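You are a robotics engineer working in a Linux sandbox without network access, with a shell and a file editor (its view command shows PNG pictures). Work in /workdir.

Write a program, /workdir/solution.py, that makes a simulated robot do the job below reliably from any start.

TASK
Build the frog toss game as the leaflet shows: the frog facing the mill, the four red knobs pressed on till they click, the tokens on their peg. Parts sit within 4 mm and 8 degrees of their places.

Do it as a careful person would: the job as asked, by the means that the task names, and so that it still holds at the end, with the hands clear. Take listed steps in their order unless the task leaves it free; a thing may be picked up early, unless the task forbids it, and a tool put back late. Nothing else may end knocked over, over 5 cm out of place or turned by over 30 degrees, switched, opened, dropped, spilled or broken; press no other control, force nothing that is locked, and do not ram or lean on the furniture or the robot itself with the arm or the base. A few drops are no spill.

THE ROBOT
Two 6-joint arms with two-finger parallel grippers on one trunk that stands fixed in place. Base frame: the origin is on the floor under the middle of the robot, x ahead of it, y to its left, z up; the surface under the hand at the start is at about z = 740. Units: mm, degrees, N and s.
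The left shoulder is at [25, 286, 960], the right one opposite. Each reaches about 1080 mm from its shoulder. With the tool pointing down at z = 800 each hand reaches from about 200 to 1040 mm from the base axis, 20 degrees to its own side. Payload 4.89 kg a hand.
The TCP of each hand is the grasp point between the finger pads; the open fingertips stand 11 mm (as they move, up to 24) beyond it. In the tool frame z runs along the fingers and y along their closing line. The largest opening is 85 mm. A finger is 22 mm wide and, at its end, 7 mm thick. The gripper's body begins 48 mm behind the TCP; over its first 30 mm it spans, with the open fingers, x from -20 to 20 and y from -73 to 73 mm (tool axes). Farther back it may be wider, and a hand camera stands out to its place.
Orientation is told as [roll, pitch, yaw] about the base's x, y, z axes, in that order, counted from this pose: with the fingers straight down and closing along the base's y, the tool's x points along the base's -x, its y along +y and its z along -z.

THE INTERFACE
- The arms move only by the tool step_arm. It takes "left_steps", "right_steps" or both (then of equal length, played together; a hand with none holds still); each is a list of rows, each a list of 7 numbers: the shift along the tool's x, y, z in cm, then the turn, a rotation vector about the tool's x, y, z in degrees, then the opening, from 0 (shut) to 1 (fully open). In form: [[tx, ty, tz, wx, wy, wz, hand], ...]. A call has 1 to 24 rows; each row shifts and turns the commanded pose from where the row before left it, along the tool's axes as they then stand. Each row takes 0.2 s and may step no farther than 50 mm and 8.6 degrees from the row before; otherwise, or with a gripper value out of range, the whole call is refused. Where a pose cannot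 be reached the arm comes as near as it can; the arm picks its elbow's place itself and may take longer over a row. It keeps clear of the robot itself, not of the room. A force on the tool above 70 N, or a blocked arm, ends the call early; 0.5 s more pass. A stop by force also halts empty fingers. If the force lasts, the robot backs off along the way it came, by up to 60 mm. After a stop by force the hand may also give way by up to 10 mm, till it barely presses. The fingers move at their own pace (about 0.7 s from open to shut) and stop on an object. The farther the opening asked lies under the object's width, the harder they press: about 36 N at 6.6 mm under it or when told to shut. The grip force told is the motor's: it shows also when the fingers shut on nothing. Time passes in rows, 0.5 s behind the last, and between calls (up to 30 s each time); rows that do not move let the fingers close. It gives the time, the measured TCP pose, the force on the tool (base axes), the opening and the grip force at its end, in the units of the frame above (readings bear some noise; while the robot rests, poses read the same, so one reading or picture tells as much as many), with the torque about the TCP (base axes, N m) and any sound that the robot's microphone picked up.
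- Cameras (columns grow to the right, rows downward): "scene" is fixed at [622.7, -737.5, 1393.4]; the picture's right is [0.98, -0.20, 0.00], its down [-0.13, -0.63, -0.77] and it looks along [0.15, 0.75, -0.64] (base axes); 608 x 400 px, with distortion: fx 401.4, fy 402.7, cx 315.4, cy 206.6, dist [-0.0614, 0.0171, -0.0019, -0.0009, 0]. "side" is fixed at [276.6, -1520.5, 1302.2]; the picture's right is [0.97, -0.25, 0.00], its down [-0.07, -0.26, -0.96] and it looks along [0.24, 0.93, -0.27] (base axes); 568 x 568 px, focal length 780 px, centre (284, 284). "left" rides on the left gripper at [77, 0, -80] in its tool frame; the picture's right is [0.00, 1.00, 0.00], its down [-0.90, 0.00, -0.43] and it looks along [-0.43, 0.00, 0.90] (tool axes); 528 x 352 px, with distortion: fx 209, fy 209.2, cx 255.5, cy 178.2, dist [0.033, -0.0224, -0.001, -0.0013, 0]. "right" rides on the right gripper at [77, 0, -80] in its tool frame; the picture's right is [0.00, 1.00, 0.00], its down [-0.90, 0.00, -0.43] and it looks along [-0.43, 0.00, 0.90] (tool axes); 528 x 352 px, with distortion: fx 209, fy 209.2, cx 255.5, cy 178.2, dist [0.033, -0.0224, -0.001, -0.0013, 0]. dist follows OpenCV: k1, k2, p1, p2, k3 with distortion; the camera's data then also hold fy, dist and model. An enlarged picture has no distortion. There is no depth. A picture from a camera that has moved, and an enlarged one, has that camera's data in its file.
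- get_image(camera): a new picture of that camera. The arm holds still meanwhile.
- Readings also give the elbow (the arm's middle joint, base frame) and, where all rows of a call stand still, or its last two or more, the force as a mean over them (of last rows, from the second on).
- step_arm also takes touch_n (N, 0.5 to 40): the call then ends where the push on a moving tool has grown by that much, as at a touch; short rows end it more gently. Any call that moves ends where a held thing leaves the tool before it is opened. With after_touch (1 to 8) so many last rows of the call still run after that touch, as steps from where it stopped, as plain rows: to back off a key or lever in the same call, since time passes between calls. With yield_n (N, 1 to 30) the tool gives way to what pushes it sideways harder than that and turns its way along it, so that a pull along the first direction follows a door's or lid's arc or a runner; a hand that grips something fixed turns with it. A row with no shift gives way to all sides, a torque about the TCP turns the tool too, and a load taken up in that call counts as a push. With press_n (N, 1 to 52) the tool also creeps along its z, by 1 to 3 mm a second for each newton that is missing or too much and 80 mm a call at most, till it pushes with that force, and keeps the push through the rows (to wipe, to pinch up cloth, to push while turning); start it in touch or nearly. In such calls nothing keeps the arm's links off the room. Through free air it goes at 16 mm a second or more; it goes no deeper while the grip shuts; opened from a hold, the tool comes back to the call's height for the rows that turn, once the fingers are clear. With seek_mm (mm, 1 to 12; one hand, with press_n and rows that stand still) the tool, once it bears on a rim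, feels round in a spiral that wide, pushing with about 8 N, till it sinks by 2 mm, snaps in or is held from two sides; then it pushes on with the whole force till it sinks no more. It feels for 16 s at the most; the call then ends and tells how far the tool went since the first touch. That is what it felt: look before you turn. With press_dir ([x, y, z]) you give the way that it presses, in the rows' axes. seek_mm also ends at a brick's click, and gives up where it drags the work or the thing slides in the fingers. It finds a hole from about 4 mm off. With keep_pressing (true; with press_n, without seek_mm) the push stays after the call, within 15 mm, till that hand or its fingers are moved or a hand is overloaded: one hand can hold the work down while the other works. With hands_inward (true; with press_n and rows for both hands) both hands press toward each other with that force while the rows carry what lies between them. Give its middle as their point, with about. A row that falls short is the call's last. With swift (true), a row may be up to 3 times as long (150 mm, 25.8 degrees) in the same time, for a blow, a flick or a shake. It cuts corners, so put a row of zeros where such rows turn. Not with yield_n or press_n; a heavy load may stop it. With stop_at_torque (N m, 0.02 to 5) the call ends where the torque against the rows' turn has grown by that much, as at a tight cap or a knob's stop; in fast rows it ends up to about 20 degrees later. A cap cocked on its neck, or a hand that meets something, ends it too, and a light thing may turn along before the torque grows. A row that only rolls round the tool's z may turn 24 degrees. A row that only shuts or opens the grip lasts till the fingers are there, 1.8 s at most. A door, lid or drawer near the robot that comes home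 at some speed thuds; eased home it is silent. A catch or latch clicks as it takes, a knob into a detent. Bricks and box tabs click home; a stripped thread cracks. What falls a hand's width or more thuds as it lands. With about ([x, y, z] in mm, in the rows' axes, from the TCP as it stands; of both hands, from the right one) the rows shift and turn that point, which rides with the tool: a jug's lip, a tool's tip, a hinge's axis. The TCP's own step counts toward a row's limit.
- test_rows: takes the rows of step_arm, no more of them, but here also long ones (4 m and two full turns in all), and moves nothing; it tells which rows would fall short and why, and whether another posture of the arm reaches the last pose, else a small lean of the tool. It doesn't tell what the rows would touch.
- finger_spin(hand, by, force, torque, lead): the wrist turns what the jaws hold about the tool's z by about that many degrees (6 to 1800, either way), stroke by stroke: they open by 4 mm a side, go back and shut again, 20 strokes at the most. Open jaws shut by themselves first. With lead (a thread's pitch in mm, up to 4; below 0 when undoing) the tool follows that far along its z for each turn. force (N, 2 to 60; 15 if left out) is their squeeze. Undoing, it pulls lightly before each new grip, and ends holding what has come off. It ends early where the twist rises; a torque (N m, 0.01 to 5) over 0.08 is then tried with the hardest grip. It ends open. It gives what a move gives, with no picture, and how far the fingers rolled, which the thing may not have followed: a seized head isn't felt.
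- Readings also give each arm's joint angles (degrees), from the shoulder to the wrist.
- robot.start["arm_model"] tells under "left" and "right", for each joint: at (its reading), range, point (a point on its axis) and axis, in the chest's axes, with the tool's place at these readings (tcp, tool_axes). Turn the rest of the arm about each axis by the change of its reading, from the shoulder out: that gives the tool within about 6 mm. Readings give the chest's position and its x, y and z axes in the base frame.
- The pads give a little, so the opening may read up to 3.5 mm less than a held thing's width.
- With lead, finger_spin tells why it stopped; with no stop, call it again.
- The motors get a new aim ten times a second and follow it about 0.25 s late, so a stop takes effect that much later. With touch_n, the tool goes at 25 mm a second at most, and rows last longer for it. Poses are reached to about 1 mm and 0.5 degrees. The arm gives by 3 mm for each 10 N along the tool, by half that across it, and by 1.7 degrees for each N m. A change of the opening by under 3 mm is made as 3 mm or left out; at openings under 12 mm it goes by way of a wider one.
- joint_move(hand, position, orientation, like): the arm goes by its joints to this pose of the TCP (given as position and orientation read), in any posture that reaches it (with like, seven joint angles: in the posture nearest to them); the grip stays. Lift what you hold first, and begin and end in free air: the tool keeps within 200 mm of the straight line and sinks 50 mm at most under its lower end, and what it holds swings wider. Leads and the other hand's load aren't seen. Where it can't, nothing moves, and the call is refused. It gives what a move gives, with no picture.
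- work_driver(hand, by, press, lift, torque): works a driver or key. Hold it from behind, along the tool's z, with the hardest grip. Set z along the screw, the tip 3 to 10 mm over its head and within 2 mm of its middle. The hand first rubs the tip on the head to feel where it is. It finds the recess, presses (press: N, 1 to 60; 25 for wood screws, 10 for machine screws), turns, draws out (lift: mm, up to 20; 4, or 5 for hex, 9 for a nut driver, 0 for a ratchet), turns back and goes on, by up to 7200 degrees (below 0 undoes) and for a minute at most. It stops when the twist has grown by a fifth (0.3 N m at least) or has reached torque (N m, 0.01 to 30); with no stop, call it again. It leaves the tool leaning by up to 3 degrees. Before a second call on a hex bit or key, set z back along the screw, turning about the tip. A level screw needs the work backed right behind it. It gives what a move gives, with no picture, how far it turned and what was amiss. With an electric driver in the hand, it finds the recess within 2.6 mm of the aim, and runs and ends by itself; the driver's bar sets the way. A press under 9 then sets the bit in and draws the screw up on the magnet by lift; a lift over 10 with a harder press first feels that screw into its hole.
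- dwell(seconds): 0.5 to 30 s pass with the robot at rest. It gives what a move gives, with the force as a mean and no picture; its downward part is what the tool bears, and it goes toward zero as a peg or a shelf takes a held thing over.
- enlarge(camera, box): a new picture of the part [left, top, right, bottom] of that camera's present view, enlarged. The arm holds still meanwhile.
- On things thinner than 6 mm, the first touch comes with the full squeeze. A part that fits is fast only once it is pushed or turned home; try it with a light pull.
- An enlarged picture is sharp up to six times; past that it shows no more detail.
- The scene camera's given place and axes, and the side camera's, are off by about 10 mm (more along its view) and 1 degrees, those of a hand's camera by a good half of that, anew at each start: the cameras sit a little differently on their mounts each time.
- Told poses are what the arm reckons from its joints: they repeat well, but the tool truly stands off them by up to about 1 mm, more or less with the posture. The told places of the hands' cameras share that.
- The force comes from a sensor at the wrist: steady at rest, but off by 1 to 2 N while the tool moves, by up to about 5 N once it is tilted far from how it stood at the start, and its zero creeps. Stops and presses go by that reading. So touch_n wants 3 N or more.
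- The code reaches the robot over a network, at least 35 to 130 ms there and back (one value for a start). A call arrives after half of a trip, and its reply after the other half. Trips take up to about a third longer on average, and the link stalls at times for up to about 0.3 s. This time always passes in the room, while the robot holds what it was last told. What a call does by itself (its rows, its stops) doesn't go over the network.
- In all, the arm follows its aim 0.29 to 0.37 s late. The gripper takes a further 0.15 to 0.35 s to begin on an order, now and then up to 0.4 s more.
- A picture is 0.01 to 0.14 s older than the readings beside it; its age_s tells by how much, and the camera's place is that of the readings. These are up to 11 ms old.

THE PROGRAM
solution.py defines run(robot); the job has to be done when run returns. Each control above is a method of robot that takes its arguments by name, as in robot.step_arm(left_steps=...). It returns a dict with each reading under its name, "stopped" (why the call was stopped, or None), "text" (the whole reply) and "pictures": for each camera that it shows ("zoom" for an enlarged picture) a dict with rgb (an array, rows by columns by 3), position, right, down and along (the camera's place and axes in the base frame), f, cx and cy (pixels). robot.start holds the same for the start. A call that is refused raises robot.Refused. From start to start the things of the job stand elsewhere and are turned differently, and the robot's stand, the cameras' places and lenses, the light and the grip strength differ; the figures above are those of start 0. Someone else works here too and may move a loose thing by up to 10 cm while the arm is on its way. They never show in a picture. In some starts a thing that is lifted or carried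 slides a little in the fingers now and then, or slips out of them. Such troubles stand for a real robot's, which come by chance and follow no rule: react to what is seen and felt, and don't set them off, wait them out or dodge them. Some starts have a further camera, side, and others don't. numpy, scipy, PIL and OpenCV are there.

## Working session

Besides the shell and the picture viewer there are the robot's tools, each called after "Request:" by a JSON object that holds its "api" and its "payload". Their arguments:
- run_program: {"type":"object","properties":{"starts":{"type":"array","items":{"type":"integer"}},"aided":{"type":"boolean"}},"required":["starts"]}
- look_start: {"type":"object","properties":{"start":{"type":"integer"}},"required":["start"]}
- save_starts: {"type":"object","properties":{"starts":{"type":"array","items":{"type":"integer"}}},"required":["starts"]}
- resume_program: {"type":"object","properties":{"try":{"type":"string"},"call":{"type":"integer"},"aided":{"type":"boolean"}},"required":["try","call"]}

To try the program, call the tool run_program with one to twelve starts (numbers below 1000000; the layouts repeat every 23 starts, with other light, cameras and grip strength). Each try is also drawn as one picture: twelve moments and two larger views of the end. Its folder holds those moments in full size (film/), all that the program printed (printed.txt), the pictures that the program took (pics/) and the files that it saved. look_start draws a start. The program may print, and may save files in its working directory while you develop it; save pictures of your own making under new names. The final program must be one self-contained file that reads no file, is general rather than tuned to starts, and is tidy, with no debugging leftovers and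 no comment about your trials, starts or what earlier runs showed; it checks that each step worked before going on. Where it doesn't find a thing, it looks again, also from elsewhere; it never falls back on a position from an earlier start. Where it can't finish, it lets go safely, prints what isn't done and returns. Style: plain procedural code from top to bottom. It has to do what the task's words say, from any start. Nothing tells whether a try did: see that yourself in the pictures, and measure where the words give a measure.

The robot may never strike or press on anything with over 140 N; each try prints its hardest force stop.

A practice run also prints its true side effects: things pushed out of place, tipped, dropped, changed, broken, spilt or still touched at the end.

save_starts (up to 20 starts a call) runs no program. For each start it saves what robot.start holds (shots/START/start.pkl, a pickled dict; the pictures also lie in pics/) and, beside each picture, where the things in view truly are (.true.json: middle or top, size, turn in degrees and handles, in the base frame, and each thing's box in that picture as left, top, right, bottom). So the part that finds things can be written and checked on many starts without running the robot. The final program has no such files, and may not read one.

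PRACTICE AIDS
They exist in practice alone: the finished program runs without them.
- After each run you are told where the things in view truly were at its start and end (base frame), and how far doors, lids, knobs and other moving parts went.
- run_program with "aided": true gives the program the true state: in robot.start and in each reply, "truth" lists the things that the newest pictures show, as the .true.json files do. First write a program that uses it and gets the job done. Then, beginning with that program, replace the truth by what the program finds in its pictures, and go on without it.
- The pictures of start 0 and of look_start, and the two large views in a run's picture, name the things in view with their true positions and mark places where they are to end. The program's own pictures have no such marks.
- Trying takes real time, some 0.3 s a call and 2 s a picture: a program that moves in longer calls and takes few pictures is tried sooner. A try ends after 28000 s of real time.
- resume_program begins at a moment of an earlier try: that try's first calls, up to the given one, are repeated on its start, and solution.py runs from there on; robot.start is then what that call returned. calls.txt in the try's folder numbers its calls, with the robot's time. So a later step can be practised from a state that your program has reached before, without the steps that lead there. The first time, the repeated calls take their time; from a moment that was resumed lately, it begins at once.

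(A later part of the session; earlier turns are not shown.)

```bash
cd /workdir; cat src/a_base.py src/b_parts.py src/c_arm.py
```

```text
"""Builds the frog toss game: finds each part with the hand cameras, turns it upright and sets it in."""
import functools
import itertools
from types import SimpleNamespace

import cv2
import numpy as np
from scipy import ndimage
from scipy.spatial import ConvexHull, cKDTree
from scipy.spatial.transform import Rotation

X, Y, Z = np.eye(3)
BOTH = (-1, 1)
HANDS = ("left", "right")
OTHER = {"left": "right", "right": "left"}
TABLE, TRAY = 740.0, 756.0

world = SimpleNamespace()


class Trouble(Exception):
    """A step did not work out."""


# ---------------------------------------------------------------- poses (4 x 4, mm and degrees)

def norm(v):
    return np.linalg.norm(v, axis=-1)


def unit(v):
    return np.asarray(v, float) / np.maximum(norm(v), 1e-12)[..., None]


def turn(vector):
    return Rotation.from_rotvec(np.array(vector, float), degrees=True).as_matrix()


def turn_of(R):
    return Rotation.from_matrix(R).as_rotvec(degrees=True)


def pose(place=(0, 0, 0), axes=np.eye(3)):
    place, axes = np.asarray(place, float), np.asarray(axes, float)
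    T = np.zeros(np.broadcast_shapes(place.shape[:-1], axes.shape[:-2]) + (4, 4))
    T[..., :3, :3], T[..., :3, 3], T[..., 3, 3] = axes, place, 1
    return T


def spun(degrees, axis=Z):
    return pose(axes=turn(np.multiply.outer(degrees, axis)))


def inv(T):
    return np.linalg.inv(T)


def carry(T, points):
    return np.asarray(points, float) @ np.swapaxes(T[..., :3, :3], -1, -2) + T[..., None, :3, 3]


def point(T, place):
    return T[..., :3, :3] @ np.asarray(place, float) + T[..., :3, 3]


def shifted(T, by):
    return pose(T[..., :3, 3] + by, T[..., :3, :3])


def turned_about(T, vector, centre):
    R = turn(vector)
    return pose(centre + R @ (T[:3, 3] - centre), R @ T[:3, :3])


def angle(a, b):
    return np.degrees(np.arccos(np.clip((unit(a) * unit(b)).sum(-1), -1, 1)))


def heading(v):
    return np.degrees(np.arctan2(v[1], v[0]))


def turn_onto(a, b):
    """The least turn, as a rotation vector, that brings direction a onto b."""
    return unit(np.cross(a, b) + 1e-9 * np.cross(a, (0.3, 0.5, 0.8))) * angle(a, b)[..., None]


def grid(*values):
    return np.array(list(itertools.product(*map(np.atleast_1d, values))), float)


# ---------------------------------------------------------------- shapes, made of convex solids

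def box(x, y, z):
    """Each argument is a range, or a width that lies evenly about zero."""
    return grid(*[s if np.ndim(s) else (-s / 2, s / 2) for s in (x, y, z)])


def circle(radius, z, at=(0, 0), sides=24):
    a = np.arange(sides) * 2 * np.pi / sides
    return np.c_[at[0] + radius * np.cos(a), at[1] + radius * np.sin(a), np.full(sides, float(z))]


def rectangle(width, depth, z, at=(0, 0)):
    return box(width, depth, (z,))[[0, 1, 3, 2]] + (*at, 0)


def lathe(profile, at=(0, 0), sides=24):
    return np.vstack([circle(radius, z, at, sides) for radius, z in profile])


def plate(outline, y):
    """An outline in the x-z plane, drawn out over a thickness in y."""
    return np.array([(x, side * y / 2, z) for x, z in outline for side in BOTH], float)


def egg(centre, radii, pitch=0.0):
    ball = lathe([(np.sin(a), np.cos(a)) for a in np.radians(np.arange(11.25, 180, 22.5))], sides=16)
    return (ball * radii * 1.013) @ turn(X * pitch).T + centre


def bounded(planes):
    return SimpleNamespace(planes=np.vstack(planes), starts=np.cumsum([0] + [len(p) for p in planes[:-1]]))


def shape(solids, holes=(), step=1.0):
    """Planes and edge samples of convex solids. A hole or a marking is (rim, outward normal of its face)."""
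    planes, rough, edges = [], [], []
    few = unit(np.delete(grid(*[(-1, 0, 1)] * 3), 13, 0))
    for corners in solids:
        hull = ConvexHull(corners)
        planes.append(hull.equations[np.unique(hull.equations.round(5) + 0.0, axis=0, return_index=True)[1]])
        rough.append(planes[-1] if len(planes[-1]) < 36 else np.c_[few, -(corners @ few.T).max(0)])
        normals = hull.equations[:, :3]
        for i, k in itertools.product(range(len(normals)), range(3)):
            j = hull.neighbors[i, k]
            if i < j and normals[i] @ normals[j] < 0.99999:
                sharp = normals[i] @ normals[j] < 0.82 and len(planes[-1]) < 90
                edges.append((*corners[np.delete(hull.simplices[i], k)], normals[i], normals[j], (sharp, 0, 0)))
    for rim, normal in holes:
        edges += [(a, b, normal, normal, (1, 1, 0)) for a, b in zip(rim, np.roll(rim, 1, 0))]
    a, b, n1, n2, flags = np.array(edges).transpose(1, 0, 2)
    count = np.maximum(1, np.round(norm(b - a) / step)).astype(int)
    i = np.repeat(np.arange(len(a)), count)
    at = a[i] + np.concatenate([(np.arange(n) + 0.5) / n for n in count])[:, None] * (b - a)[i]
    model = bounded(planes)
    bare = [distance_to(model, at + 0.15 * n - 0.15 * unit(m - (n * m).sum(1)[:, None] * n)) > 0.05
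            for n, m in ((n1[i], n2[i]), (n2[i], n1[i]))]
    keep = bare[0] & bare[1] | (flags[i, 1] > 0)
    model.at, i = at[keep], i[keep]
    model.along, model.n1, model.n2, model.sharp = ((b - a) / count[:, None])[i], n1[i], n2[i], flags[i, 0] > 0
    model.rough, model.solids, model.corners = bounded(rough), solids, np.vstack(solids)
    model.low, model.high = model.corners.min(0), model.corners.max(0)
    model.middle = (model.low + model.high) / 2
    model.radius = norm(model.corners - model.middle).max()
    model.dots = spread(np.vstack([model.corners, model.at]), 110)
    return model


def spread(points, count):
    """So many of the points, as far apart as may be."""
    chosen, gaps = [], norm(points - points.mean(0))
    for _ in range(count):
        chosen.append(points[gaps.argmax()])
        gaps = np.minimum(gaps if len(chosen) > 1 else np.inf, norm(points - chosen[-1]))
    return np.array(chosen)


def distance_to(model, points):
    """How far points lie outside a shape (negative inside); near corners it tells a little less."""
    parts = [np.maximum.reduceat(some @ model.planes[:, :3].T + model.planes[:, 3], model.starts, axis=1).min(1)
             for some in np.array_split(points, len(points) // 2000 + 1)]
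    return np.concatenate(parts)


def hidden_by(model, points, eye, grow):
    """Which points the shape, grown by so much, hides from the eye (all in the shape's frame)."""
    normals, offsets = model.planes[:, :3], model.planes[:, 3] - grow
    here, there = points @ normals.T + offsets, normals @ eye + offsets
    with np.errstate(divide="ignore", invalid="ignore"):
        t = here / (here - there)
    enter = np.maximum.reduceat(np.where(here > 0, np.where(there > 0, 2, t), 0), model.starts, axis=1)
    leave = np.minimum.reduceat(np.where((here <= 0) & (there > 0), t, 1), model.starts, axis=1)
    return (enter < leave).any(1)


# ---------------------------------------------------------------- the parts (origin at the bottom centre)

CORNERS = grid((-110, 110), (-90, 90))


def cabinet_shape():
    solids = [box(240, 200, (0, 8))]
    for s in BOTH:
        solids += [box(240, (s * 90, s * 100), (8, 50)), box((s * 110, s * 120), 180, (8, 50))]
        for u in BOTH:
            guide = plate([(u * 3.3, 8), (u * 9.3, 8), (u * 9.3, 43), (u * 5.3, 43), (u * 3.3, 40)], 7)
            solids += [guide + (0, s * 86.5, 0), guide[:, [1, 0, 2]] + (s * 106.5, 0, 0),
                       box((s * 100, s * 110), (u * 80, u * 90), (8, 50)),
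                       lathe([(4, 50), (4, 71), (3, 73)], (s * 110, u * 90))]
    return shape(solids, step=2)


def divider_shape(length, bridge):
    ends = [plate([(s * length / 2, 2), (s * (length / 2 - 2), 0), (s * 3.35, 0), (s * 3.35, 38), (s * length / 2, 38)], 6)
            for s in BOTH]
    return shape(ends + [box(6.7, 6, bridge)], step=1.5)


def deck_shape():
    solids = [box(240, 200, (0, 12)), box(48, (18, 62), (12, 30)),
              lathe([(11, 12), (11, 16)], (0, -75)), lathe([(4, 16), (4, 44), (3, 46)], (0, -75))]
    rims = [rectangle(50, 40, 12, (0, -24)), rectangle(12.6, 16.8, 30, (0, 40))]
    rims += [circle(4.4, 12, at) for at in CORNERS]
    for s in BOTH:
        rims += [circle(3.8, 12, (s * 60, 88)), circle(3.3, 12, (s * 55, -6)), circle(3.3, 12, (s * 105, -6)),
                 rectangle(6.6, 10.6, 12, (s * 37, -24)), circle(17.5, 12, (s * 80, -6), 48),
                 circle(20.5, 12, (s * 70, 52), 48), circle(20.5, 12, (s * 58, -66), 48)]
    return shape(solids, [(rim, Z) for rim in rims], step=1.5)


def knob_shape():
    dome = [(9, 12), (9.5, 15.5), (9.3, 17.8), (8.4, 20.5), (6.6, 22.8), (3.9, 24.4), (1, 25)]
    return shape([lathe([(9, 0), (9, 12)]), lathe(dome)], [(circle(4.4, 0), -Z)])


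def frog_shape():
    solids = [box(12, 16, (0, 12)), box(40, 38, (12, 15)), egg((0, 4.3, 28), (15.85, 18.5, 13.1), -27.6),
              egg((0, -8.7, 44.8), (15.25, 14.55, 5.1), -33.8), egg((0, -11.7, 33.5), (15.4, 13.75, 4.3), 9.8)]
    for s in BOTH:
        solids += [egg((s * 8, -6.7, 50.25), (3.9, 3.9, 3.9)), egg((s * 14.4, 8.1, 22.15), (6.05, 11.4, 8)),
                   egg((s * 13.8, -11.1, 22.5), (3.2, 3.2, 9.9), -27.7)]
    return shape(solids)


def board_shape():
    top = [(90 * np.cos(a), 61 + 30 * np.sin(a)) for a in np.radians(np.arange(0, 181, 15))]
    pins = [lathe([(3.5, 0), (3.5, 11)], (s * 60, 0)) for s in BOTH]
    return shape([plate([(-90, 11), (90, 11)] + top, 8)] + pins, step=1.5)


def post_shape():
    cheeks = [plate([(s * 3, 34), (s * 8, 34), (s * 8, 44), (s * 5, 44), (s * 3, 40)], 12)[:, [1, 0, 2]] for s in BOTH]
    return shape([box(6, 10, (0, 11)), box(12, 16, (11, 34))] + cheeks)


def mill_shape():
    rounds = [lathe([(2.5, -46), (2.5, 46)])] + [lathe([(5, s * 26.5), (5, s * 29.5)]) for s in BOTH]
    return shape([r[:, [2, 0, 1]] for r in rounds] + [carry(spun(s * 45, X), box(42, 36, 2.7)) for s in BOTH])


def arch(radii, degrees):
    return [(r * np.cos(a), 27 + r * np.sin(a)) for r in radii for a in np.radians(degrees)]


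def bridge_shape():
    solids = [plate(arch((21, 29), (a, a + 22.5)), 14) for a in np.arange(0, 180, 22.5)]
    for s in BOTH:
        solids += [box((s * 21, s * 29), 14, (11, 27)), lathe([(3, 0), (3, 11)], (s * 25, 0))]
    return shape(solids)


def token_shape():
    return shape([lathe([(16, 0), (16, 7)], sides=32)], [(circle(5.3, 7), Z), (circle(5.3, 0), -Z)])


def tray_shape():
    pegs = [lathe(profile, (x, -262), 12) for x in (-75, 0, 75) for profile in ([(9, 16), (9, 26)], [(4, 26), (4, 36)])]
    rims = [circle(3.3, 16, (x, -70)) for x in (-113, -63, 63, 113)] + [rectangle(12.6, 16.6, 16, (0, -70))]
    rims += [rectangle(6.6, 10.6, 16, (x, -140)) for x in (-110, -60)]
    return shape([box(270, (-290, 30), (0, 16))] + pegs, [(rim, Z) for rim in rims], step=2)


def rack_shape():
    blocks = [box((s * 52, s * 68), y, (8, 22)) for s in BOTH for y in ((-36, -25.5), 37, (25.5, 36))]
    return shape([box(140, 76, (0, 8))] + blocks, step=2)


def leaflet_shape():
    return shape([carry(spun(-30, X), box(420, (0, 2), (0, 297))) + Z * 4.7, box(416, (6, 170), (0, 3))], step=3)


SHAPES = {"cabinet": cabinet_shape(), "long divider": divider_shape(219, (0, 18.5)), "short divider": divider_shape(179, (19.5, 38)),
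          "deck": deck_shape(), "knob": knob_shape(), "frog": frog_shape(), "back board": board_shape(), "post": post_shape(),
          "mill": mill_shape(), "bridge": bridge_shape(), "token": token_shape(),
          "tray": tray_shape(), "rack": rack_shape(), "leaflet": leaflet_shape()}


HOLDS = {"tray": [("back board", (0, 0, 5))] + [("token", (x, -262, 26)) for x in (-75, 0, 75)],
         "full rack": [("long divider", (0, 22, 8)), ("short divider", (0, -22, 8))]}
SHAPES["full rack"] = shape(SHAPES["rack"].solids + [solid + place for kind, place in HOLDS["full rack"] for solid in SHAPES[kind].solids],
                            step=2)
COLOURS = {"back board": "green", "frog": "brass", "token": "brass", "mill": "red", "knob": "red", "bridge": "blue", "post": "black"}
COUNTS = {"cabinet": 1, "long divider": 1, "short divider": 1, "deck": 1, "back board": 1, "token": 3, "frog": 1, "mill": 1,
          "knob": 4, "bridge": 2, "post": 2}
HALF_TURN, ANY_TURN = spun(np.array([0, 180])), spun(np.arange(0, 360, 15))
SYMMETRIES = {"knob": ANY_TURN, "token": np.vstack([ANY_TURN, pose(Z * 7) @ spun(180, X) @ ANY_TURN]),
              "mill": (HALF_TURN[:, None] @ spun(np.arange(0, 360, 90), X)).reshape(-1, 4, 4),
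              "frog": HALF_TURN[:1], "back board": HALF_TURN[:1], "deck": HALF_TURN[:1],
              "post": HALF_TURN, "bridge": HALF_TURN, "long divider": HALF_TURN, "short divider": HALF_TURN}


@functools.cache
def bulk(kind):
    """Points scattered in and around a part, and how far outside it each lies."""
    model = SHAPES[kind]
    points = np.random.default_rng(0).uniform(model.low - 6, model.high + 6, (40000, 3))
    return points, distance_to(model.rough, points)


@functools.cache
def resting_poses(kind):
    """The ways in which a part can rest on a level surface at height zero, with its centre of mass over the origin."""
    points, depth = bulk(kind)
    centre, faces = points[depth < 0].mean(0), ConvexHull(SHAPES[kind].corners).equations
    heights = -(faces @ (*centre, 1))
    downs, poses = [], []
    for down, height in sorted(zip(faces[:, :3], heights), key=lambda face: face[1]):
        balanced = (faces @ (*(centre + height * down), 1)).max() < 0.01
        if balanced and all(angle(SYMMETRIES[kind][:, :3, :3] @ down, other).min() > 10 for other in downs):
            downs.append(down)
            poses.append(pose(Z * height, turn(turn_onto(down, -Z))) @ pose(-centre))
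    return np.array(poses)


def new_thing(kind, T):
    return SimpleNamespace(name=object(), kind=kind, model=SHAPES[kind], T=T, merit=1.0, placed=False, clicked=False)


# ---------------------------------------------------------------- the arms

MIRROR = {"left": np.array([1.0, 1, 1]), "right": np.array([1.0, -1, 1])}
SHOULDER = np.array([60.0, 420.0, 960.0])
UPPER_ARM, FOREARM, SIDEWAYS, WRIST, HAND = 425.0, 392.1, 134.0, 100.0, 242.1
CAMERA = pose((77, 0, -80), np.array([(0, 1, 0), (-0.9026, 0, -0.4304), (-0.4304, 0, 0.9026)]).T)


def wrist_axes(swing, lean):
    """Directions out along the arm's plane, across it, and along the middle wrist joint."""
    out = np.stack([np.cos(swing), np.sin(swing), 0 * swing], -1)
    return out, np.cross(Z, out), out * np.cos(lean)[..., None] + Z * np.sin(lean)[..., None]


def posture(hand, T):
    """How the arm stands for tool poses: the angles that set the tool's axes, its joints, and what it has to spare."""
    z, x = T[..., :3, 2] * MIRROR[hand], T[..., :3, 0] * MIRROR[hand]
    w = T[..., :3, 3] * MIRROR[hand] - HAND * z - SHOULDER
    swing = np.arctan2(w[..., 1], w[..., 0]) + np.arcsin(SIDEWAYS / np.maximum(norm(w[..., :2]), SIDEWAYS))
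    lean = np.arctan2(z[..., 0] * np.cos(swing) + z[..., 1] * np.sin(swing), -z[..., 2])
    out, across, e = wrist_axes(swing, lean)
    side = np.arcsin(np.clip((z * across).sum(-1), -1, 1))
    roll = np.arctan2(-(x * np.cross(e, z)).sum(-1), -(x * e).sum(-1))
    end = w - WRIST * e + SIDEWAYS * across
    bend = np.arccos(np.clip((norm(end) ** 2 - UPPER_ARM ** 2 - FOREARM ** 2) / (2 * UPPER_ARM * FOREARM), -1, 1))
    rise = np.arctan2((end * out).sum(-1), end[..., 2]) - np.arctan2(FOREARM * np.sin(bend), UPPER_ARM + FOREARM * np.cos(bend))
    elbow = UPPER_ARM * (out * np.sin(rise)[..., None] + Z * np.cos(rise)[..., None])
    joints = np.stack([0 * w, elbow, end, w - WRIST * e, w], -2)
    limits = [814 - norm(end), norm(end) - 300, 172 - np.degrees(abs(roll)), 68 - np.degrees(abs(side)),
              85 - np.degrees(abs(lean)), 265 - np.degrees(rise + bend + lean)]
    return SimpleNamespace(angles=np.stack([swing, lean, side, roll], -1), joints=(joints + SHOULDER) * MIRROR[hand],
                           spare=np.min(limits, 0))


def tool_axes(hand, angles):
    swing, lean, side, roll = np.moveaxis(angles, -1, 0)
    out, across, e = wrist_axes(swing, lean)
    z = np.cross(across, e) * np.cos(side)[..., None] + across * np.sin(side)[..., None]
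    x = -e * np.cos(roll)[..., None] - np.cross(e, z) * np.sin(roll)[..., None]
    x, z = x * MIRROR[hand], z * MIRROR[hand]
    return np.stack([x, np.cross(z, x), z], -1)


def fingertip(gap):
    """How far the fingertips stand beyond the TCP."""
    return 24 - 57.15 + np.sqrt(57.15 ** 2 - (gap / 2 - 6.2) ** 2)


def gripper_balls(gap):
    """Balls (x, y, z, radius) that cover the gripper, in its own frame."""
    y, z = gap / 2, fingertip(gap)
    knuckle = np.array([np.interp(gap, (0, 38, 85), v) for v in ((56, 62, 63), (-66, -77, -90))])
    finger = [grid((-6.8, 0, 6.8), (y + 2, y + 5), z - 2, 2), grid((-9, -3, 3, 9), (y + 2, y + 5), z - 5, 2),
              grid((-7.5, 0, 7.5), y + 3.5, z - np.array([10, 16, 23, 30]), 3.6),
              grid((-7.5, 0, 7.5), y + 9.5, z - np.array([10.5, 18, 28, 38]), 4),
              grid((-11, 0, 11), y + 25, z - 49, 8), grid((-11, 0, 11), y + 10, z - 46, 8),
              grid((-10, 10), (y + 25 + knuckle[0]) / 2, (z - 49 + knuckle[1]) / 2, 10), grid((-10, 10), *knuckle, 11),
              grid((-11, 11), y / 2 + 12, z / 2 - 50, 9), grid((-10, 10), (0, 17), -58, 12), grid(0, 22, -80, 25)]
    body = [(0, 0, -120, 48), (-44, 0, -97, 19), (-44, 0, -116, 19), (81, 0, -100, 27), (52, 0, -114, 18)]
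    return np.vstack(finger + [f * (1, -1, 1, 1) for f in finger] + [body])


def arm_balls(hand, T, gap):
    """Centres and radii of balls that cover the arm and its gripper."""
    shoulder, elbow, end, wrist1, wrist2 = np.moveaxis(posture(hand, T).joints, -2, 0)
    links = [(shoulder, elbow, (0.6, 1.0), 150), (elbow, end, (0.3, 0.5, 0.7, 0.85, 1.05), 66), (end, wrist1, (0.5, 1, 1.2), 62),
             (wrist1, wrist2, (0.5, 1, 1.15), 62), (wrist2, T[..., :3, 3], (-0.1, 0.17, 0.33), 56)]
    centres = np.stack([a + s * (b - a) for a, b, shares, _ in links for s in shares], -2)
    radii = [radius for *_, shares, radius in links for _ in shares]
    gripper = gripper_balls(gap)
    return np.concatenate([centres, carry(T, gripper[:, :3])], -2), np.r_[radii, gripper[:, 3]]


def tool(hand):
    axes = Rotation.from_euler("xyz", world.now[hand + "_orientation"], degrees=True).as_matrix()
    return pose(world.now[hand + "_position"], axes * (-1, 1, -1))


def finger_gap(hand):
    return world.now[hand + "_finger_gap"]


def robot_balls():
    return [np.concatenate(part) for part in zip(*[arm_balls(hand, tool(hand), finger_gap(hand)) for hand in HANDS])]


def sweep(hand, A, B, fine=1):
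    """Tool poses from A to B, a row apart: the TCP goes straight while the wrist's joints turn evenly."""
    a, b = posture(hand, A).angles, posture(hand, B).angles
    axes = tool_axes(hand, np.linspace(a, b, 21))
    turning = 20 * norm(turn_of(axes[1:] @ axes[:-1].transpose(0, 2, 1))).max()
    count = fine * int(max(norm(B[:3, 3] - A[:3, 3]) / 45, turning / 7.5) + 1)
    return pose(np.linspace(A[:3, 3], B[:3, 3], count + 1), tool_axes(hand, np.linspace(a, b, count + 1)))[1:]


def follow(hand, path, **options):
    """Moves the tool through poses and lets it come to rest. Tells why it was stopped, if it was."""
    steps = inv(np.array([world.aim[hand], *path[:-1]])) @ np.array(path)
    rows = np.vstack([np.c_[steps[:, :3, 3] / 10, turn_of(steps[:, :3, :3])], np.zeros((2, 6))])
    rows = np.c_[rows, np.full(len(rows), world.opening[hand] / 85)].tolist()
    for first in range(0, len(rows), 24):
        world.now = world.robot.step_arm(**{hand + "_steps": rows[first:first + 24]}, **options)
        if world.now["stopped"]:
            break
    shift, twist = tool(hand)[:3, 3] - path[-1][:3, 3], turn_of(tool(hand)[:3, :3] @ path[-1][:3, :3].T)
    arrived = not world.now["stopped"] and norm(shift) < 1.3 and norm(twist) < 0.7
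    world.aim[hand] = pose(path[-1][:3, 3] + shift / 6, turn(twist / 6) @ path[-1][:3, :3]) if arrived else tool(hand)
    return world.now["stopped"]


def set_fingers(hand, gap):
    world.opening[hand] = float(np.clip(gap, 0, 85))
    follow(hand, [world.aim[hand]])
```

```bash
cd /workdir; cat src/d_eye.py src/e_fit.py
```

```text
# ---------------------------------------------------------------- pictures

LENS = SimpleNamespace(f=209.0, centre=np.array([255.5, 178.2]), size=np.array([528, 352]))


def enlarge(hand, middle, zoom):
    """An enlarged picture about a pixel of the hand camera's view."""
    size = np.ceil(LENS.size / zoom)
    corner = np.clip(middle - size / 2, 0, LENS.size - size).round()
    told = world.robot.enlarge(camera=hand, box=[int(v) for v in (*corner, *(corner + size))])["pictures"]["zoom"]
    axes = Rotation.from_matrix(np.c_[told["right"], told["down"], told["along"]] @ CAMERA[:3, :3].T).as_matrix()
    T = pose(world.now[hand + "_position"], axes)
    return SimpleNamespace(rgb=told["rgb"], soft=cv2.GaussianBlur(told["rgb"], (0, 0), 0.7), f=told["f"], hand=hand, tool=T,
                           centre=np.array([told["cx"], told["cy"]]) - 0.5, eye=T @ world.mount[hand], balls=robot_balls(), masks={})


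def project(picture, points):
    seen = (points - picture.eye[:3, 3]) @ picture.eye[:3, :3]
    return seen[..., :2] / np.maximum(seen[..., 2:], 1) * picture.f + picture.centre


def rays(picture, pixels):
    return np.c_[(pixels - picture.centre) / picture.f, np.ones(len(pixels))]


def station(target, azimuth, tilt, distance, roll=0.0):
    """The tool pose that has a target in the clear part of the camera's view, seen along an azimuth."""
    view = turn(Z * azimuth) @ turn(Y * -tilt)
    axes = view @ turn(Z * roll) @ turn(Y * 10) * (-1, 1, -1)
    return pose(target + view @ Z * distance - axes @ CAMERA[:3, 3], axes)


def sample(image, pixels, border=cv2.BORDER_CONSTANT):
    """Values of an image at pixel places of any shape."""
    flat = np.asarray(pixels, np.float32).reshape(-1, 2)
    padded = np.pad(flat, ((0, -len(flat) % 256 + 256), (0, 0))).reshape(-1, 256, 2)
    values = cv2.remap(image, padded, None, cv2.INTER_LINEAR, borderMode=border)
    return values.reshape(-1, *image.shape[2:])[:len(flat)].reshape(*pixels.shape[:-1], *image.shape[2:])


def stations_of(pictures):
    """The pictures, grouped by the place that they were taken from."""
    groups = {}
    for picture in pictures:
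        groups.setdefault((picture.hand, *picture.tool[:3, 3]), []).append(picture)
    return list(groups.values())


# ---------------------------------------------------------------- how a camera sits on its hand

def grain_features(pictures):
    """Features of the wood's grain from one station: places on the table, descriptors, and rays in the camera."""
    step, low, size = 0.8, np.array([450.0, pictures[0].tool[1, 3] - 560]), (900, 1400)
    top, wood = np.full(size[::-1], 128, np.uint8), np.zeros(size[::-1], np.uint8)
    for picture in pictures:
        rgb = picture.rgb.astype(np.float32) + 4
        grey = np.log(rgb.sum(2))
        grey = np.clip(128 + 500 * (grey - cv2.GaussianBlur(grey, (0, 0), 9)), 0, 255).astype(np.uint8)
        plane = np.c_[X * step, Y * step, (*low, TABLE) - picture.eye[:3, 3]]
        warp = np.c_[X * picture.f, Y * picture.f, (*picture.centre, 1)] @ picture.eye[:3, :3].T @ plane
        for source, target in ((grey, top), (np.uint8(rgb[..., 0] > 1.3 * rgb[..., 2]), wood)):
            cv2.warpPerspective(source, warp, size, target, cv2.WARP_INVERSE_MAP | cv2.INTER_LINEAR, cv2.BORDER_TRANSPARENT)
    sift = cv2.SIFT_create(4000, contrastThreshold=0.012, enable_precise_upscale=True)
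    upright = {key.pt: cv2.KeyPoint(*key.pt, key.size, 0, 0, key.octave) for key in sift.detect(top, cv2.erode(wood, np.ones((9, 9))))}
    keys, descriptors = sift.compute(top, list(upright.values()))
    places = low + step * np.array([key.pt for key in keys])
    return places, descriptors, unit(carry(inv(pictures[0].eye), np.c_[places, np.full(len(places), TABLE)]))


def matching_rays(a, b):
    """Pairs of rays to the same features from two stations. A match counts if those around it agree."""
    near = np.zeros((len(a[0]), len(b[0])), np.uint8)
    close = cKDTree(a[0]).sparse_distance_matrix(cKDTree(b[0]), 35, output_type="ndarray")
    near[close["i"], close["j"]] = 1
    pairs = np.array([(p[0].queryIdx, p[0].trainIdx) for p in cv2.BFMatcher().knnMatch(a[1], b[1], 2, near)
                      if len(p) == 2 and p[0].distance < min(0.85 * p[1].distance, 280)], int).reshape(-1, 2)
    motion = np.c_[a[0][pairs[:, 0]] / 50, b[0][pairs[:, 1]] - a[0][pairs[:, 0]]]
    pairs = pairs[cKDTree(motion).query_ball_point(motion, 1.2, return_length=True) > 3]
    pairs = pairs[::len(pairs) // 80 + 1]
    return np.c_[a[2][pairs[:, 0]], b[2][pairs[:, 1]]]


def calibrate(pictures):
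    """Corrects the cameras' mounts so that rays to matching features meet, and do so on the table, deck or tray."""
    stations = stations_of(pictures)
    features = [grain_features(group) for group in stations]
    matches = np.array([(i, j, *rays) for (i, a), (j, b) in itertools.combinations(enumerate(features), 2)
                        for rays in matching_rays(a, b)]).reshape(-1, 8)
    ends = matches[:, :2].astype(int).T
    tools = np.array([group[0].tool for group in stations])
    hands = np.array([HANDS.index(group[0].hand) for group in stations])
    if np.bincount(hands[ends.ravel()], minlength=2).min() < 100:
        raise Trouble("too little grain is in view to check the cameras")
    levels = np.array([TABLE, TABLE + 12, TRAY])

    def cameras(x):
        moves = pose(x.reshape(-1, 6)[:, :3], turn(x.reshape(-1, 6)[:, 3:]))
        mounts, arms, own = CAMERA @ moves[:2], moves[2:4], moves[4:]
        return mounts, shifted(tools @ own @ mounts[hands], arms[hands, :3, 3])

    def misses(x):
        eyes = cameras(x)[1]
        a, b = (np.einsum("nij,nj->ni", eyes[k, :3, :3], ray) for k, ray in zip(ends, (matches[:, 2:5], matches[:, 5:])))
        start, across = eyes[ends[0], :3, 3], np.cross(a, b)
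        base = eyes[ends[1], :3, 3] - start
        height = start[:, 2] + a[:, 2] * (np.cross(base, b) * across).sum(1) / norm(across) ** 2
        level = levels[abs(height[:, None] - levels).argmin(1)]
        return np.array([(base * unit(across)).sum(1), (height - level) * norm(across) / 2])

    spreads = np.repeat([(8, 0.6)] * 2 + [(0.5, 1)] * 2 + [(0.35, 0.035)] * len(stations), 3)
    x = np.zeros(len(spreads))
    for scale in (16, 8, 4, 2, 1, 0.7, 0.5, 0.4, 0.4):
        now = misses(x)
        weights = (np.cumprod(1 / (1 + (now / scale) ** 2), 0) * [[1], [scale < 1]]).ravel() / 0.6
        slopes = np.array([(misses(x + 1e-5 * e) - now).ravel() / 1e-5 for e in np.eye(len(x))]).T.clip(-50, 50) * weights[:, None]
        x -= np.linalg.solve(slopes.T @ slopes + np.diag(spreads ** -2), slopes.T @ (now.ravel() * weights) + x / spreads ** 2)
    mounts, eyes = cameras(x)
    world.mount = dict(zip(HANDS, mounts))
    for group, eye in zip(stations, eyes):
        for picture in group:
            picture.eye = eye


# ---------------------------------------------------------------- fitting shapes to the edges in pictures

LOOSE, RESTING = (np.eye(3), (4, 4, 2, 4, 4, 12)), (np.eye(3), (2, 2, 0.5, 1, 1, 4))
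SEATED, STANDING = (np.eye(3), (1, 1, 0.4, 0.5, 0.5, 1)), (np.eye(3), (8, 8, 0.01, 0.005, 0.005, 5))


def in_frame(picture, points, border=4):
    pixels = project(picture, points)
    return ((pixels > border) & (pixels < np.array(picture.rgb.shape[1::-1]) - border)).all(-1)


def passing(eye, points, centres):
    """How near the sight lines to points pass each of the centres."""
    ahead = unit(points - eye) @ (centres - eye).T
    along = np.clip(ahead, 0, norm(points - eye)[:, None])
    return np.sqrt(abs(norm(centres - eye) ** 2 - 2 * along * ahead + along ** 2))


def middle_of(thing):
    return point(thing.T, thing.model.middle)


def dots_of(thing):
    return carry(thing.T, thing.model.dots)


def unhidden(eye, points, things, balls):
    """Which points neither the things nor the robot's balls hide from the eye."""
    centres, radii = balls
    apart = norm(centres - eye) > radii
    free = (passing(eye, points, centres[apart]) > radii[apart]).all(1)
    near = passing(eye, points, np.reshape([middle_of(thing) for thing in things], (-1, 3)))
    for thing, gaps in zip(things, near.T):
        some = free & (gaps < thing.model.radius)
        if some.any():
            back = inv(thing.T)
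            free[some] = ~hidden_by(thing.model.rough, carry(back, points[some]), point(back, eye), -0.3)
    return free


def outline(thing, picture):
    """The points of a thing's edges that show in a picture, and the stretch of edge that each stands for."""
    model, eye = thing.model, picture.eye[:3, 3]
    own_eye = point(inv(thing.T), eye)
    front = [((own_eye - model.at) * normals).sum(1) > 0 for normals in (model.n1, model.n2)]
    i = np.flatnonzero((front[0] != front[1]) | model.sharp & front[0])
    i = i[in_frame(picture, carry(thing.T, model.at[i]))]
    stride = len(i) // 330 + 1
    i = i[::stride]
    i = i[~hidden_by(model, model.at[i], own_eye, -0.05)]
    i = i[unhidden(eye, carry(thing.T, model.at[i]), [other for other in world.things if other is not thing], picture.balls)]
    return carry(thing.T, model.at[i]), stride * model.along[i] @ thing.T[:3, :3].T


def nearest_edges(picture, pixels, normals, reach):
    """How far along their normals the likeliest edges lie from pixels, and how clear they are (0 to 1)."""
    steps = np.arange(-reach - 2, reach + 3)
    lines = pixels[:, None] + steps[:, None] * normals[:, None]
    sideways = 1.4 * normals[:, None, ::-1] * (1, -1)
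    rgb = sample(picture.soft, np.array([lines - sideways, lines, lines + sideways]), cv2.BORDER_REPLICATE).mean(0, dtype=np.float32)
    tones = rgb @ np.float32([(1 / 3, 1.5, 0), (1 / 3, -1.5, -1.5), (1 / 3, 0, 1.5)])
    slope = norm(tones[:, 2:] - tones[:, :-2])
    level = (tones[:, 4:, 0] + tones[:, :-4, 0]) / 2 + 25
    before, here, after = slope[:, :-2] / level, slope[:, 1:-1] / level, slope[:, 2:] / level
    merit = np.sqrt(here) * (here >= before) * (here > after) * np.exp(-1.4 * (steps[2:-2] / reach) ** 2)
    best = np.arange(len(pixels)), merit.argmax(1)
    offsets = steps[2:-2][best[1]] + (before - after)[best] / np.minimum(2 * (before - 2 * here + after)[best], -1e-6)
    return offsets.clip(-reach - 1, reach + 1), np.minimum(here[best] / 0.15, 1) * (merit[best] > 0)


def crowding(picture, points, stretches):
    """How many pixels beside each edge point the next edge of the same thing runs."""
    pixels = project(picture, points).astype(np.float32)
    tangents = 10 * (project(picture, points + stretches / 10) - pixels).astype(np.float32)
    along, across = unit(tangents), unit(tangents)[:, ::-1] * (1, -1)
    ahead, aside = (abs(v @ pixels.T - (v * pixels).sum(1)[:, None]) for v in (along, across))
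    beside = (ahead < 0.7 * norm(tangents)[:, None]) & (aside > 0.4) & (abs(along @ along.T) > 0.9)
    return np.where(beside, aside, np.inf).min(1, initial=np.inf)


def edge_terms(picture, points, stretches, crowded, reach):
    """For edge points: pixels to the edge found, its clearness, its variance, its length in mm, and pixels per mm of motion."""
    pixels, axes = project(picture, points), picture.eye[:3, :3]
    tangents = 10 * (project(picture, points + stretches / 10) - pixels)
    normals = unit(tangents)[:, ::-1] * (1, -1)
    scale = picture.f / ((points - picture.eye[:3, 3]) @ axes[:, 2])
    slopes = scale[:, None] * np.c_[normals, -(normals * (pixels - picture.centre)).sum(1) / picture.f] @ axes.T
    reach = int(np.clip(reach * scale.mean(), 3, 45))
    variances = 0.25 + (0.12 * scale) ** 2 + np.where(crowded < 1.3 * reach + 1, crowded, 0) ** 2 / 2
    return np.c_[*nearest_edges(picture, pixels, normals, reach), variances, norm(tangents) / scale, slopes]


def fit(things, spreads, pictures, reach=4.0):
    """Moves things so that their edges fall on those in the pictures. Tells what share of each one's edges is found.

    A spread says how far a thing may be off: (axes, mm along them and degrees about them). Each station may be a little off too.
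    """
    stations = stations_of(pictures)
    size = 6 * (len(things) + len(stations))
    prior = np.diag(np.tile(np.repeat((0.6, 0.08), 3) ** -2, size // 6))
    for k, (axes, sigmas) in enumerate(spreads):
        both = np.kron(np.eye(2), axes)
        prior[6 * k:6 * k + 6, 6 * k:6 * k + 6] = both / np.square(sigmas) @ both.T
    x, starts, centres = np.zeros(size), [thing.T for thing in things], [middle_of(thing) for thing in things]
    seen, found = {}, np.zeros(len(things))
    for stage, span in enumerate(np.geomspace(reach, 0.6, 5)):
        tables = [np.zeros((0, 6 + size))]
        for (k, thing), (s, group) in itertools.product(enumerate(things), enumerate(stations, len(things))):
            eye = group[0].eye
            moved = shifted(turned_about(eye, x[6 * s + 3:6 * s + 6], eye[:3, 3]), x[6 * s:6 * s + 3])
            terms = [np.zeros((0, 10))]
            for picture in group:
                if stage % 2 == 0:
                    edges = outline(thing, picture)
                    seen[k, id(picture)] = inv(thing.T), *edges, crowding(picture, *edges)
                back, points, stretches, crowded = seen[k, id(picture)]
                if len(points) > 4:
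                    points, view = carry(thing.T @ back, points), SimpleNamespace(**{**vars(picture), "eye": moved})
                    terms.append(np.c_[edge_terms(view, points, stretches, crowded, span), points])
            terms, slopes, points = np.split(np.vstack(terms), (4, 7), 1)
            rows = np.zeros((len(points), size))
            rows[:, 6 * k:6 * k + 6] = np.c_[slopes, np.radians(np.cross(points - centres[k], slopes))]
            rows[:, 6 * s:6 * s + 6] = -np.c_[slopes, np.radians(np.cross(points - eye[:3, 3], slopes))]
            terms[:, 3] /= max(2.5, terms[:, 3].sum() / 100)
            tables.append(np.c_[np.full(len(points), k), terms, norm(slopes), rows])
        table = np.vstack(tables)
        (owner, offsets, clearness, variances, weights, scale), rows = table[:, :6].T, table[:, 6:]
        step = np.zeros(size)
        for share in (0.6, 0.4, 0.3, 0.25):
            agree = 1 / (1 + ((offsets - rows @ step) / np.maximum(share * span * scale, 0.8)) ** 2) ** 2
            weighted = rows.T * (weights * clearness * agree / variances)
            step = np.linalg.solve(weighted @ rows + prior, weighted @ offsets - prior @ x)
        x += step
        for thing, start, centre, move in zip(things, starts, centres, x.reshape(-1, 6)):
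            thing.T = shifted(turned_about(start, move[3:], centre), move[:3])
        hits = np.minimum(2 * clearness, 1) * (abs(offsets - rows @ step) < np.maximum(0.3 * scale, 0.8))
        found = np.array([(weights * hits)[owner == k].sum() / (weights[owner == k].sum() + 3) for k in range(len(things))])
    return found
```

```bash
cd /workdir; cat src/f_find.py
```

```text
# ---------------------------------------------------------------- finding things by their colour

def coloured(picture, colour):
    """How well each pixel fits a colour of the game (0 to 255)."""
    if colour not in picture.masks:
        red, green, blue = cv2.split(np.log(picture.soft + np.float32(3)))
        u, v, light = red - green, blue - green, np.maximum(np.maximum(red, green), blue)
        around = cv2.resize(cv2.medianBlur(np.uint8(light[::4, ::4] * 45), 31), light.shape[::-1]) / np.float32(45)
        margin = {"red": lambda: np.minimum(u + 0.55 * v - 0.33, (u + 0.55 * v - 0.3) / 6),
                  "blue": lambda: np.minimum(v - 0.12, -u - 0.05),
                  "green": lambda: np.minimum(-u - 0.14, 0.1 - v),
                  "brass": lambda: np.minimum(-0.27 - v - 1.9 * u, u + 0.1),
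                  "black": lambda: np.minimum((around - light - 0.55) / 2, 0.15 + 0.2 * (around - light - 0.6) - np.maximum(abs(u - 0.08), abs(v + 0.2) / 2)),
                  "white": lambda: np.minimum(0.1 - np.maximum(abs(u - 0.02), abs(v + 0.03)), (light - 4.4) / 3)}[colour]()
        picture.masks[colour] = np.uint8(np.clip(0.5 + margin / 0.12, 0, 1) * 255)
    return picture.masks[colour]


PLAN = SimpleNamespace(low=np.array([400.0, -600.0]), size=(270, 460), step=3.0)


def plan_view(picture, image, height):
    """An image of the picture's size, as it falls on a level plane."""
    plane = np.c_[X * PLAN.step, Y * PLAN.step, (*PLAN.low, height) - picture.eye[:3, 3]]
    warp = np.c_[X * picture.f, Y * picture.f, (*picture.centre, 1)] @ picture.eye[:3, :3].T @ plane
    return cv2.warpPerspective(image, warp, PLAN.size, flags=cv2.WARP_INVERSE_MAP | cv2.INTER_LINEAR)


def seen_from(group, points):
    seen = np.any([in_frame(picture, points, 1) for picture in group], 0)
    seen[seen] = unhidden(group[0].eye[:3, 3], points[seen], world.things, group[0].balls)
    return seen


def colour_volume(group, colour, heights):
    """What one station shows of a colour on level planes, by x, y and height."""
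    return np.dstack([np.max([plan_view(picture, coloured(picture, colour), height) for picture in group], 0).T for height in heights])


def colour_spots(pictures, colour):
    """Places, not taken by known things, at which the stations agree on a patch of a colour; the surest come first."""
    heights, stations = np.arange(TABLE + 5, TABLE + 110, 6), stations_of(pictures)
    volumes = [colour_volume(group, colour, heights) for group in stations]
    votes = ndimage.uniform_filter(np.sum(volumes, 0, np.float32) / 255, (3, 3, 1))
    cells = np.argwhere((votes > 1.3) & (votes == ndimage.maximum_filter(votes, (5, 5, 3))))
    places = np.c_[PLAN.low + PLAN.step * cells[:, :2], heights[cells[:, 2]]]
    seen = np.array([seen_from(group, places) for group in stations])
    ayes = (seen * np.array([volume[tuple(cells.T)] / 255 for volume in volumes])).sum(0)
    merit = ayes / (seen.sum(0) + 1.2)
    around = ndimage.uniform_filter(votes, (29, 29, 1))[tuple(cells.T)] / votes[tuple(cells.T)]
    return places[merit > 0.45][np.argsort((around - 1.5 * merit)[merit > 0.45])]


def ground(places, things):
    """The height of the highest surface at each of some places (x, y)."""
    heights = np.arange(TABLE + 0.5, TABLE + 150)
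    columns = np.array([(x, y, z) for x, y in places for z in heights])
    filled = np.zeros(len(columns), bool)
    for thing in things:
        if norm(middle_of(thing)[:2] - places).min() < thing.model.radius:
            filled |= distance_to(thing.model.rough, carry(inv(thing.T), columns)) < 0
    return np.maximum((filled.reshape(len(places), -1) * (heights + 0.5)).max(1), TABLE)


@functools.cache
def coloured_body(kind):
    """The centre of a part's coloured body, and points spread through it, counted from there."""
    points, depth = bulk(kind)
    points = spread(points[(depth < -0.6) & (abs(points[:, 0]) < (20.5 if kind == "mill" else np.inf))][:5000], 520)
    return points.mean(0), np.float32(points - points.mean(0))


def colour_patches(pictures, colour, place, cell):
    """For the nearest stations, the view around a place in cells of a size: 1 has the colour, -1 has not, 0 is hidden."""
    patches = []
    for group in sorted(stations_of(pictures), key=lambda group: norm(group[0].eye[:3, 3] - place) / group[0].f):
        back = group[0].eye[:3, 3] - place
        axes = turn(turn_onto(Z, back))
        points = place + np.c_[grid(*[np.arange(-40, 41) * cell] * 2), np.zeros(81 * 81)] @ axes.T
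        group = [picture for picture in group if in_frame(picture, points[::7]).any()]
        if len(patches) < 8 and any(in_frame(picture, place) for picture in group):
            blurred = points + grid((-0.35, 0.35), (-0.35, 0.35), 0)[:, None] @ axes.T * cell
            fits = np.max([sample(coloured(picture, colour), project(picture, blurred)) for picture in group], (0, 1))
            nearer = points.reshape(81, 81, 3)[1::3, 1::3].reshape(-1, 3)
            seen = seen_from(group, nearer + unit(group[0].eye[:3, 3] - nearer) * np.maximum(place[2] + 3 - nearer[:, 2:], 0) * 1.5)
            values = (fits.reshape(81, 81) / 127.5 - 1) * np.kron(seen.reshape(27, 27), np.ones((3, 3)))
            patches.append(SimpleNamespace(values=np.float32(values.T), axes=np.float32(axes), distance=np.float32(norm(back))))
    return patches


def silhouette_scores(body, turns, shifts, patches, cell):
    """How much of the colour the silhouette of a body covers, by turn and shift, as a share of its own area."""
    scores, areas = 0, 1
    for patch in patches:
        seen = body @ (np.float32(turns).transpose(0, 2, 1) @ patch.axes)
        cells = (seen[..., :2] / (cell - seen[..., 2:] * (cell / patch.distance)) + 14).astype(int).clip(0, 27)
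        silhouettes = np.zeros((len(turns), 28 * 28), np.float32)
        silhouettes[np.arange(len(turns))[:, None], cells[..., 0] * 28 + cells[..., 1]] = 1
        places = grid(*[np.arange(28) + 26.5] * 2) + (shifts @ patch.axes)[:, None, :2] / cell
        values = sample(patch.values, places)
        scores, areas = scores + silhouettes @ values.T, areas + silhouettes.mean(0) @ (0.2 + 0.8 * abs(values).mean(0))
    return scores / areas


def likely_poses(pictures, kind, place):
    """The poses of a part near a place whose silhouettes fit its colour best, with a score for each."""
    centre, body = coloured_body(kind)
    cell = float(norm(body).max()) / 11
    anyhow, resting = Rotation.random(350, 0).as_matrix(), (ANY_TURN[:, None] @ resting_poses(kind)).reshape(-1, 4, 4)
    patches, shifts = colour_patches(pictures, COLOURS[kind], place, cell), grid(*[np.arange(-5, 6) * 2 * cell] * 3)
    if len(patches) < 2:
        return []
    scores = silhouette_scores(body, anyhow[:120], shifts, patches, cell)
    place = place + shifts[np.sort(scores, 0)[-10:].mean(0).argmax()]
    patches, shifts = colour_patches(pictures, COLOURS[kind], place, cell), grid(*[np.arange(-4, 5) * 0.8 * cell] * 3)
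    levels = np.unique(ground(place[:2] + grid((-12, 0, 12), (-12, 0, 12)), world.things))
    turns, guesses = np.vstack([resting[:, :3, :3], anyhow]), []
    for scatter in (0, 7):
        scores = silhouette_scores(body, turns, shifts, patches, cell)
        lowest = (turns[:, 2] @ (SHAPES[kind].corners - centre).T).min(1)[:, None] + (place + shifts)[:, 2]
        scores -= 0.05 * np.maximum(TABLE - lowest - 0.4 * cell, 0) / cell
        if not scatter:
            scores[:len(resting)] += 0.04 * (abs(lowest[:len(resting), :, None] - levels).min(2) < 0.5 * cell)
        best = np.argsort(-scores.max(1))[:30]
        guesses += [(scores[k].max(), pose(place + shifts[scores[k].argmax()] - turns[k] @ centre, turns[k])) for k in best]
        turns = turn(np.random.default_rng(0).normal(0, 6, (300, 3))) @ np.repeat(turns[best], 10, 0)
    chosen = []
    for score, T in sorted(guesses, key=lambda guess: -guess[0]):
        if len(chosen) < 5 and all(apartness(kind, T, other) > 0.1 * SHAPES[kind].radius for _, other in chosen):
            chosen.append((score, T))
    return chosen


def apartness(kind, A, B):
    """How far a part's surface in one pose stands off from that in another."""
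    return np.sort(distance_to(SHAPES[kind].rough, carry(inv(A) @ B, SHAPES[kind].dots)))[-4]


def best_pictures(pictures, place, count):
    """For the stations that show a place largest, the picture of each that has it nearest its middle."""
    shown = [min(group, key=lambda picture: norm(project(picture, place) - LENS.size / 2))
             for group in stations_of(pictures)]
    shown = [picture for picture in shown if in_frame(picture, place, -10)]
    return sorted(shown, key=lambda picture: norm(picture.eye[:3, 3] - place) / picture.f)[:count]


def plausible(thing):
    """Whether a thing rests on something without being sunk into it."""
    dots = carry(thing.T, thing.model.dots)
    gaps = [distance_to(other.model.rough, carry(inv(other.T), dots)) for other in world.things
            if norm(middle_of(other) - middle_of(thing)) < other.model.radius + thing.model.radius]
    gaps = np.sort(np.min([dots[:, 2] - TABLE] + gaps, 0))
    return bool(gaps[0] < 6 and gaps[22] > -2.5)


def recognise(pictures, kinds, place):
    """The part, of some kinds that share a colour, that the pictures show at a place; None if there is none."""
    results = []
    for kind in kinds:
        guesses = likely_poses(pictures, kind, place)
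        for score, T in guesses:
            if score > max(guesses[0][0] - 0.12, 0.33):
                thing = new_thing(kind, T)
                for reach in (3.5, 2):
                    found = fit([thing], [LOOSE], best_pictures(pictures, middle_of(thing), 7), reach)[0]
                thing.merit = found + score / 2
                results += [thing] if found > 0.4 and plausible(thing) else []
                if found > 0.7 and kind != "knob":
                    break
    return max([thing for thing in results if thing.merit > 0.72], key=lambda thing: thing.merit, default=None)


def find_by_colour(pictures):
    """Adds missing parts to the known things, as far as the pictures show them. Doubtful ones give way to surer ones."""
    for colour in dict.fromkeys(COLOURS[kind] for kind in COLOURS if missing(kind)):
        kinds, tried, doubtful = [kind for kind in COLOURS if COLOURS[kind] == colour], [], []
        for place in colour_spots(pictures, colour):
            wanted = [kind for kind in kinds if missing(kind)]
            taken = any(distance_to(thing.model.rough, carry(inv(thing.T), [place]))[0] < (10 if thing.kind in kinds else 2)
                        for thing in world.things)
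            if wanted and not taken and len(tried) < 14 and all(norm(place - other) > 14 for other in tried):
                tried.append(place)
                thing = recognise(pictures, wanted, place)
                if thing:
                    (world.things if thing.merit > 0.9 else doubtful).append(thing)
        for thing in sorted(doubtful, key=lambda thing: -thing.merit):
            if missing(thing.kind) and all(norm(middle_of(thing) - middle_of(other)) > 12 for other in world.things):
                world.things.append(thing)


def all_of(kind):
    return [thing for thing in world.things if thing.kind == kind]


def missing(kind):
    return COUNTS[kind] - len(all_of(kind))


# ---------------------------------------------------------------- finding flat-topped things by their outline

def level_edges(pictures, height):
    """A plan of the edges that all views put at the same place on a level: their strength by doubled angle."""
    total, count = np.zeros((*PLAN.size[::-1], 2), np.float32), np.full((*PLAN.size[::-1], 1), 1.5, np.float32)
    for picture in pictures:
        seen = cv2.erode(plan_view(picture, np.ones(picture.rgb.shape[:2], np.uint8), height), np.ones((5, 5)))
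        left, top, width, depth = cv2.boundingRect(seen)
        part = np.s_[top:top + depth, left:left + width]
        if seen.any():
            logs = np.log(plan_view(picture, cv2.GaussianBlur(picture.rgb, (0, 0), 1.5), height)[part] + np.float32(15))
            dx, dy = (cv2.Sobel(logs, cv2.CV_32F, *order) for order in ((1, 0), (0, 1)))
            xx, xy, yy = ((a * b).sum(2) for a, b in ((dx, dx), (dx, dy), (dy, dy)))
            total[part] += np.dstack([xx - yy, 2 * xy]) * (seen[part] / (xx + yy + 0.8))[..., None]
            count[part] += seen[part][..., None]
    total /= count
    return total - cv2.GaussianBlur(total, (0, 0), 3)


def match_outline(pictures, model, height):
    """The level moves that best lay a shape's edges at a height over the table on those in the pictures."""
    level = model.sharp & (abs(model.at[:, 2] - height) < 0.3) & (abs(model.along[:, 2]) < 0.1)
    points, along = (v[level, 0] + 1j * v[level, 1] for v in (model.at, model.along))
    half, best = int(abs(points).max() / PLAN.step) + 2, []
    edges = np.pad(level_edges(pictures, TABLE + height), ((half, half), (half, half), (0, 0)))
    for yaw in np.arange(0, 360, 2.5):
        spin = np.exp(1j * np.radians(yaw))
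        stencil = np.zeros((2 * half + 1, 2 * half + 1), np.complex64)
        cells = np.round(np.array([(points * spin).imag, (points * spin).real]) / PLAN.step).astype(int) + half
        np.add.at(stencil, tuple(cells), -(along * spin) ** 2 / abs(along))
        scores = cv2.matchTemplate(edges, cv2.GaussianBlur(np.dstack([stencil.real, stencil.imag]), (0, 0), 0.7), cv2.TM_CCORR)
        _, score, _, cell = cv2.minMaxLoc(scores)
        best.append((score, yaw, *(PLAN.low + PLAN.step * np.array(cell))))
    peaks = sorted((row for k, row in enumerate(best) if row >= max(best[k - 1], best[(k + 1) % len(best)])), reverse=True)
    return [pose((x, y, TABLE), turn(Z * yaw)) for score, yaw, x, y in peaks[:3] if score > 0.6 * peaks[0][0]]


def match_leaflet(pictures):
    """The poses at which the leaflet's white margins, and what is beside them, fit the pictures best."""
    heights = np.arange(12, 160, 21)
    white = np.sum([colour_volume(group, "white", TABLE + heights) for group in stations_of(pictures)], 0, np.float32)
    white, best = ndimage.uniform_filter(white, (2, 2, 1)), []
    marks = [(side * (210 - 8 * sign), 0.577 * (height - 4.7), level, sign)
             for level, height in enumerate(heights) for side in BOTH for sign in BOTH]
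    marks = np.array(marks + [(x, 10 * sign - 4, 0, sign / 2) for x in range(-200, 201, 40) for sign in BOTH])
    for yaw in np.arange(-135, -45, 1.5):
        cells = np.round(marks[:, :3] @ turn(Z * yaw)[:2].T / PLAN.step).astype(int)
        scores = sum(sign * np.roll(white[..., int(level)], -cell, (0, 1)) for cell, (_, _, level, sign) in zip(cells, marks))
        best.append((scores.max(), yaw, *(PLAN.low + PLAN.step * np.array(np.unravel_index(scores.argmax(), scores.shape)))))
    return [pose((x, y, TABLE), turn(Z * yaw)) for _, yaw, x, y in sorted(best, reverse=True)[:3]]


def showing(pictures, thing, count):
    """So many of the pictures that show a good part of a thing."""
    near = [picture for picture in pictures if in_frame(picture, carry(thing.T, thing.model.dots)).mean() > 0.1]
    return near[::len(near) // count + 1]


def add_standing(pictures, kind, guesses):
    """Adds the thing that stands on the table at the best of some guesses, with the parts that the pictures show in it."""
    results = []
    for T in guesses:
        thing = new_thing(kind, T)
        for reach in (7, 2.5):
            found = fit([thing], [STANDING], showing(pictures, thing, 12), reach)[0]
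        if found > 0.5:
            parts = [new_thing(part, thing.T @ pose(place)) for part, place in HOLDS.get(kind, []) if missing(part)]
            shown = [fit([part], [SEATED], showing(pictures, part, 12), 2)[0] for part in parts]
            results.append((found + sum(shown) / 4, thing.T, [part for part, share in zip(parts, shown) if share > 0.35]))
    if results:
        _, T, parts = max(results, key=lambda result: result[0])
        world.things += [new_thing(kind.replace("full ", ""), T)] + parts


def find_everything(pictures):
    for kind, height in (("cabinet", 50), ("deck", 12), ("tray", 16)):
        if not all_of(kind):
            add_standing(pictures, kind, match_outline(pictures, SHAPES[kind], height))
    if not all_of("rack"):
        slides = pose(grid((-4, 4), (-2.5, 2.5), 0))
        add_standing(pictures, "full rack", [T @ slide for T in match_outline(pictures, SHAPES["full rack"], 46) for slide in slides])
    if not all_of("leaflet"):
        add_standing(pictures, "leaflet", match_leaflet(pictures))
    find_by_colour(pictures)
```

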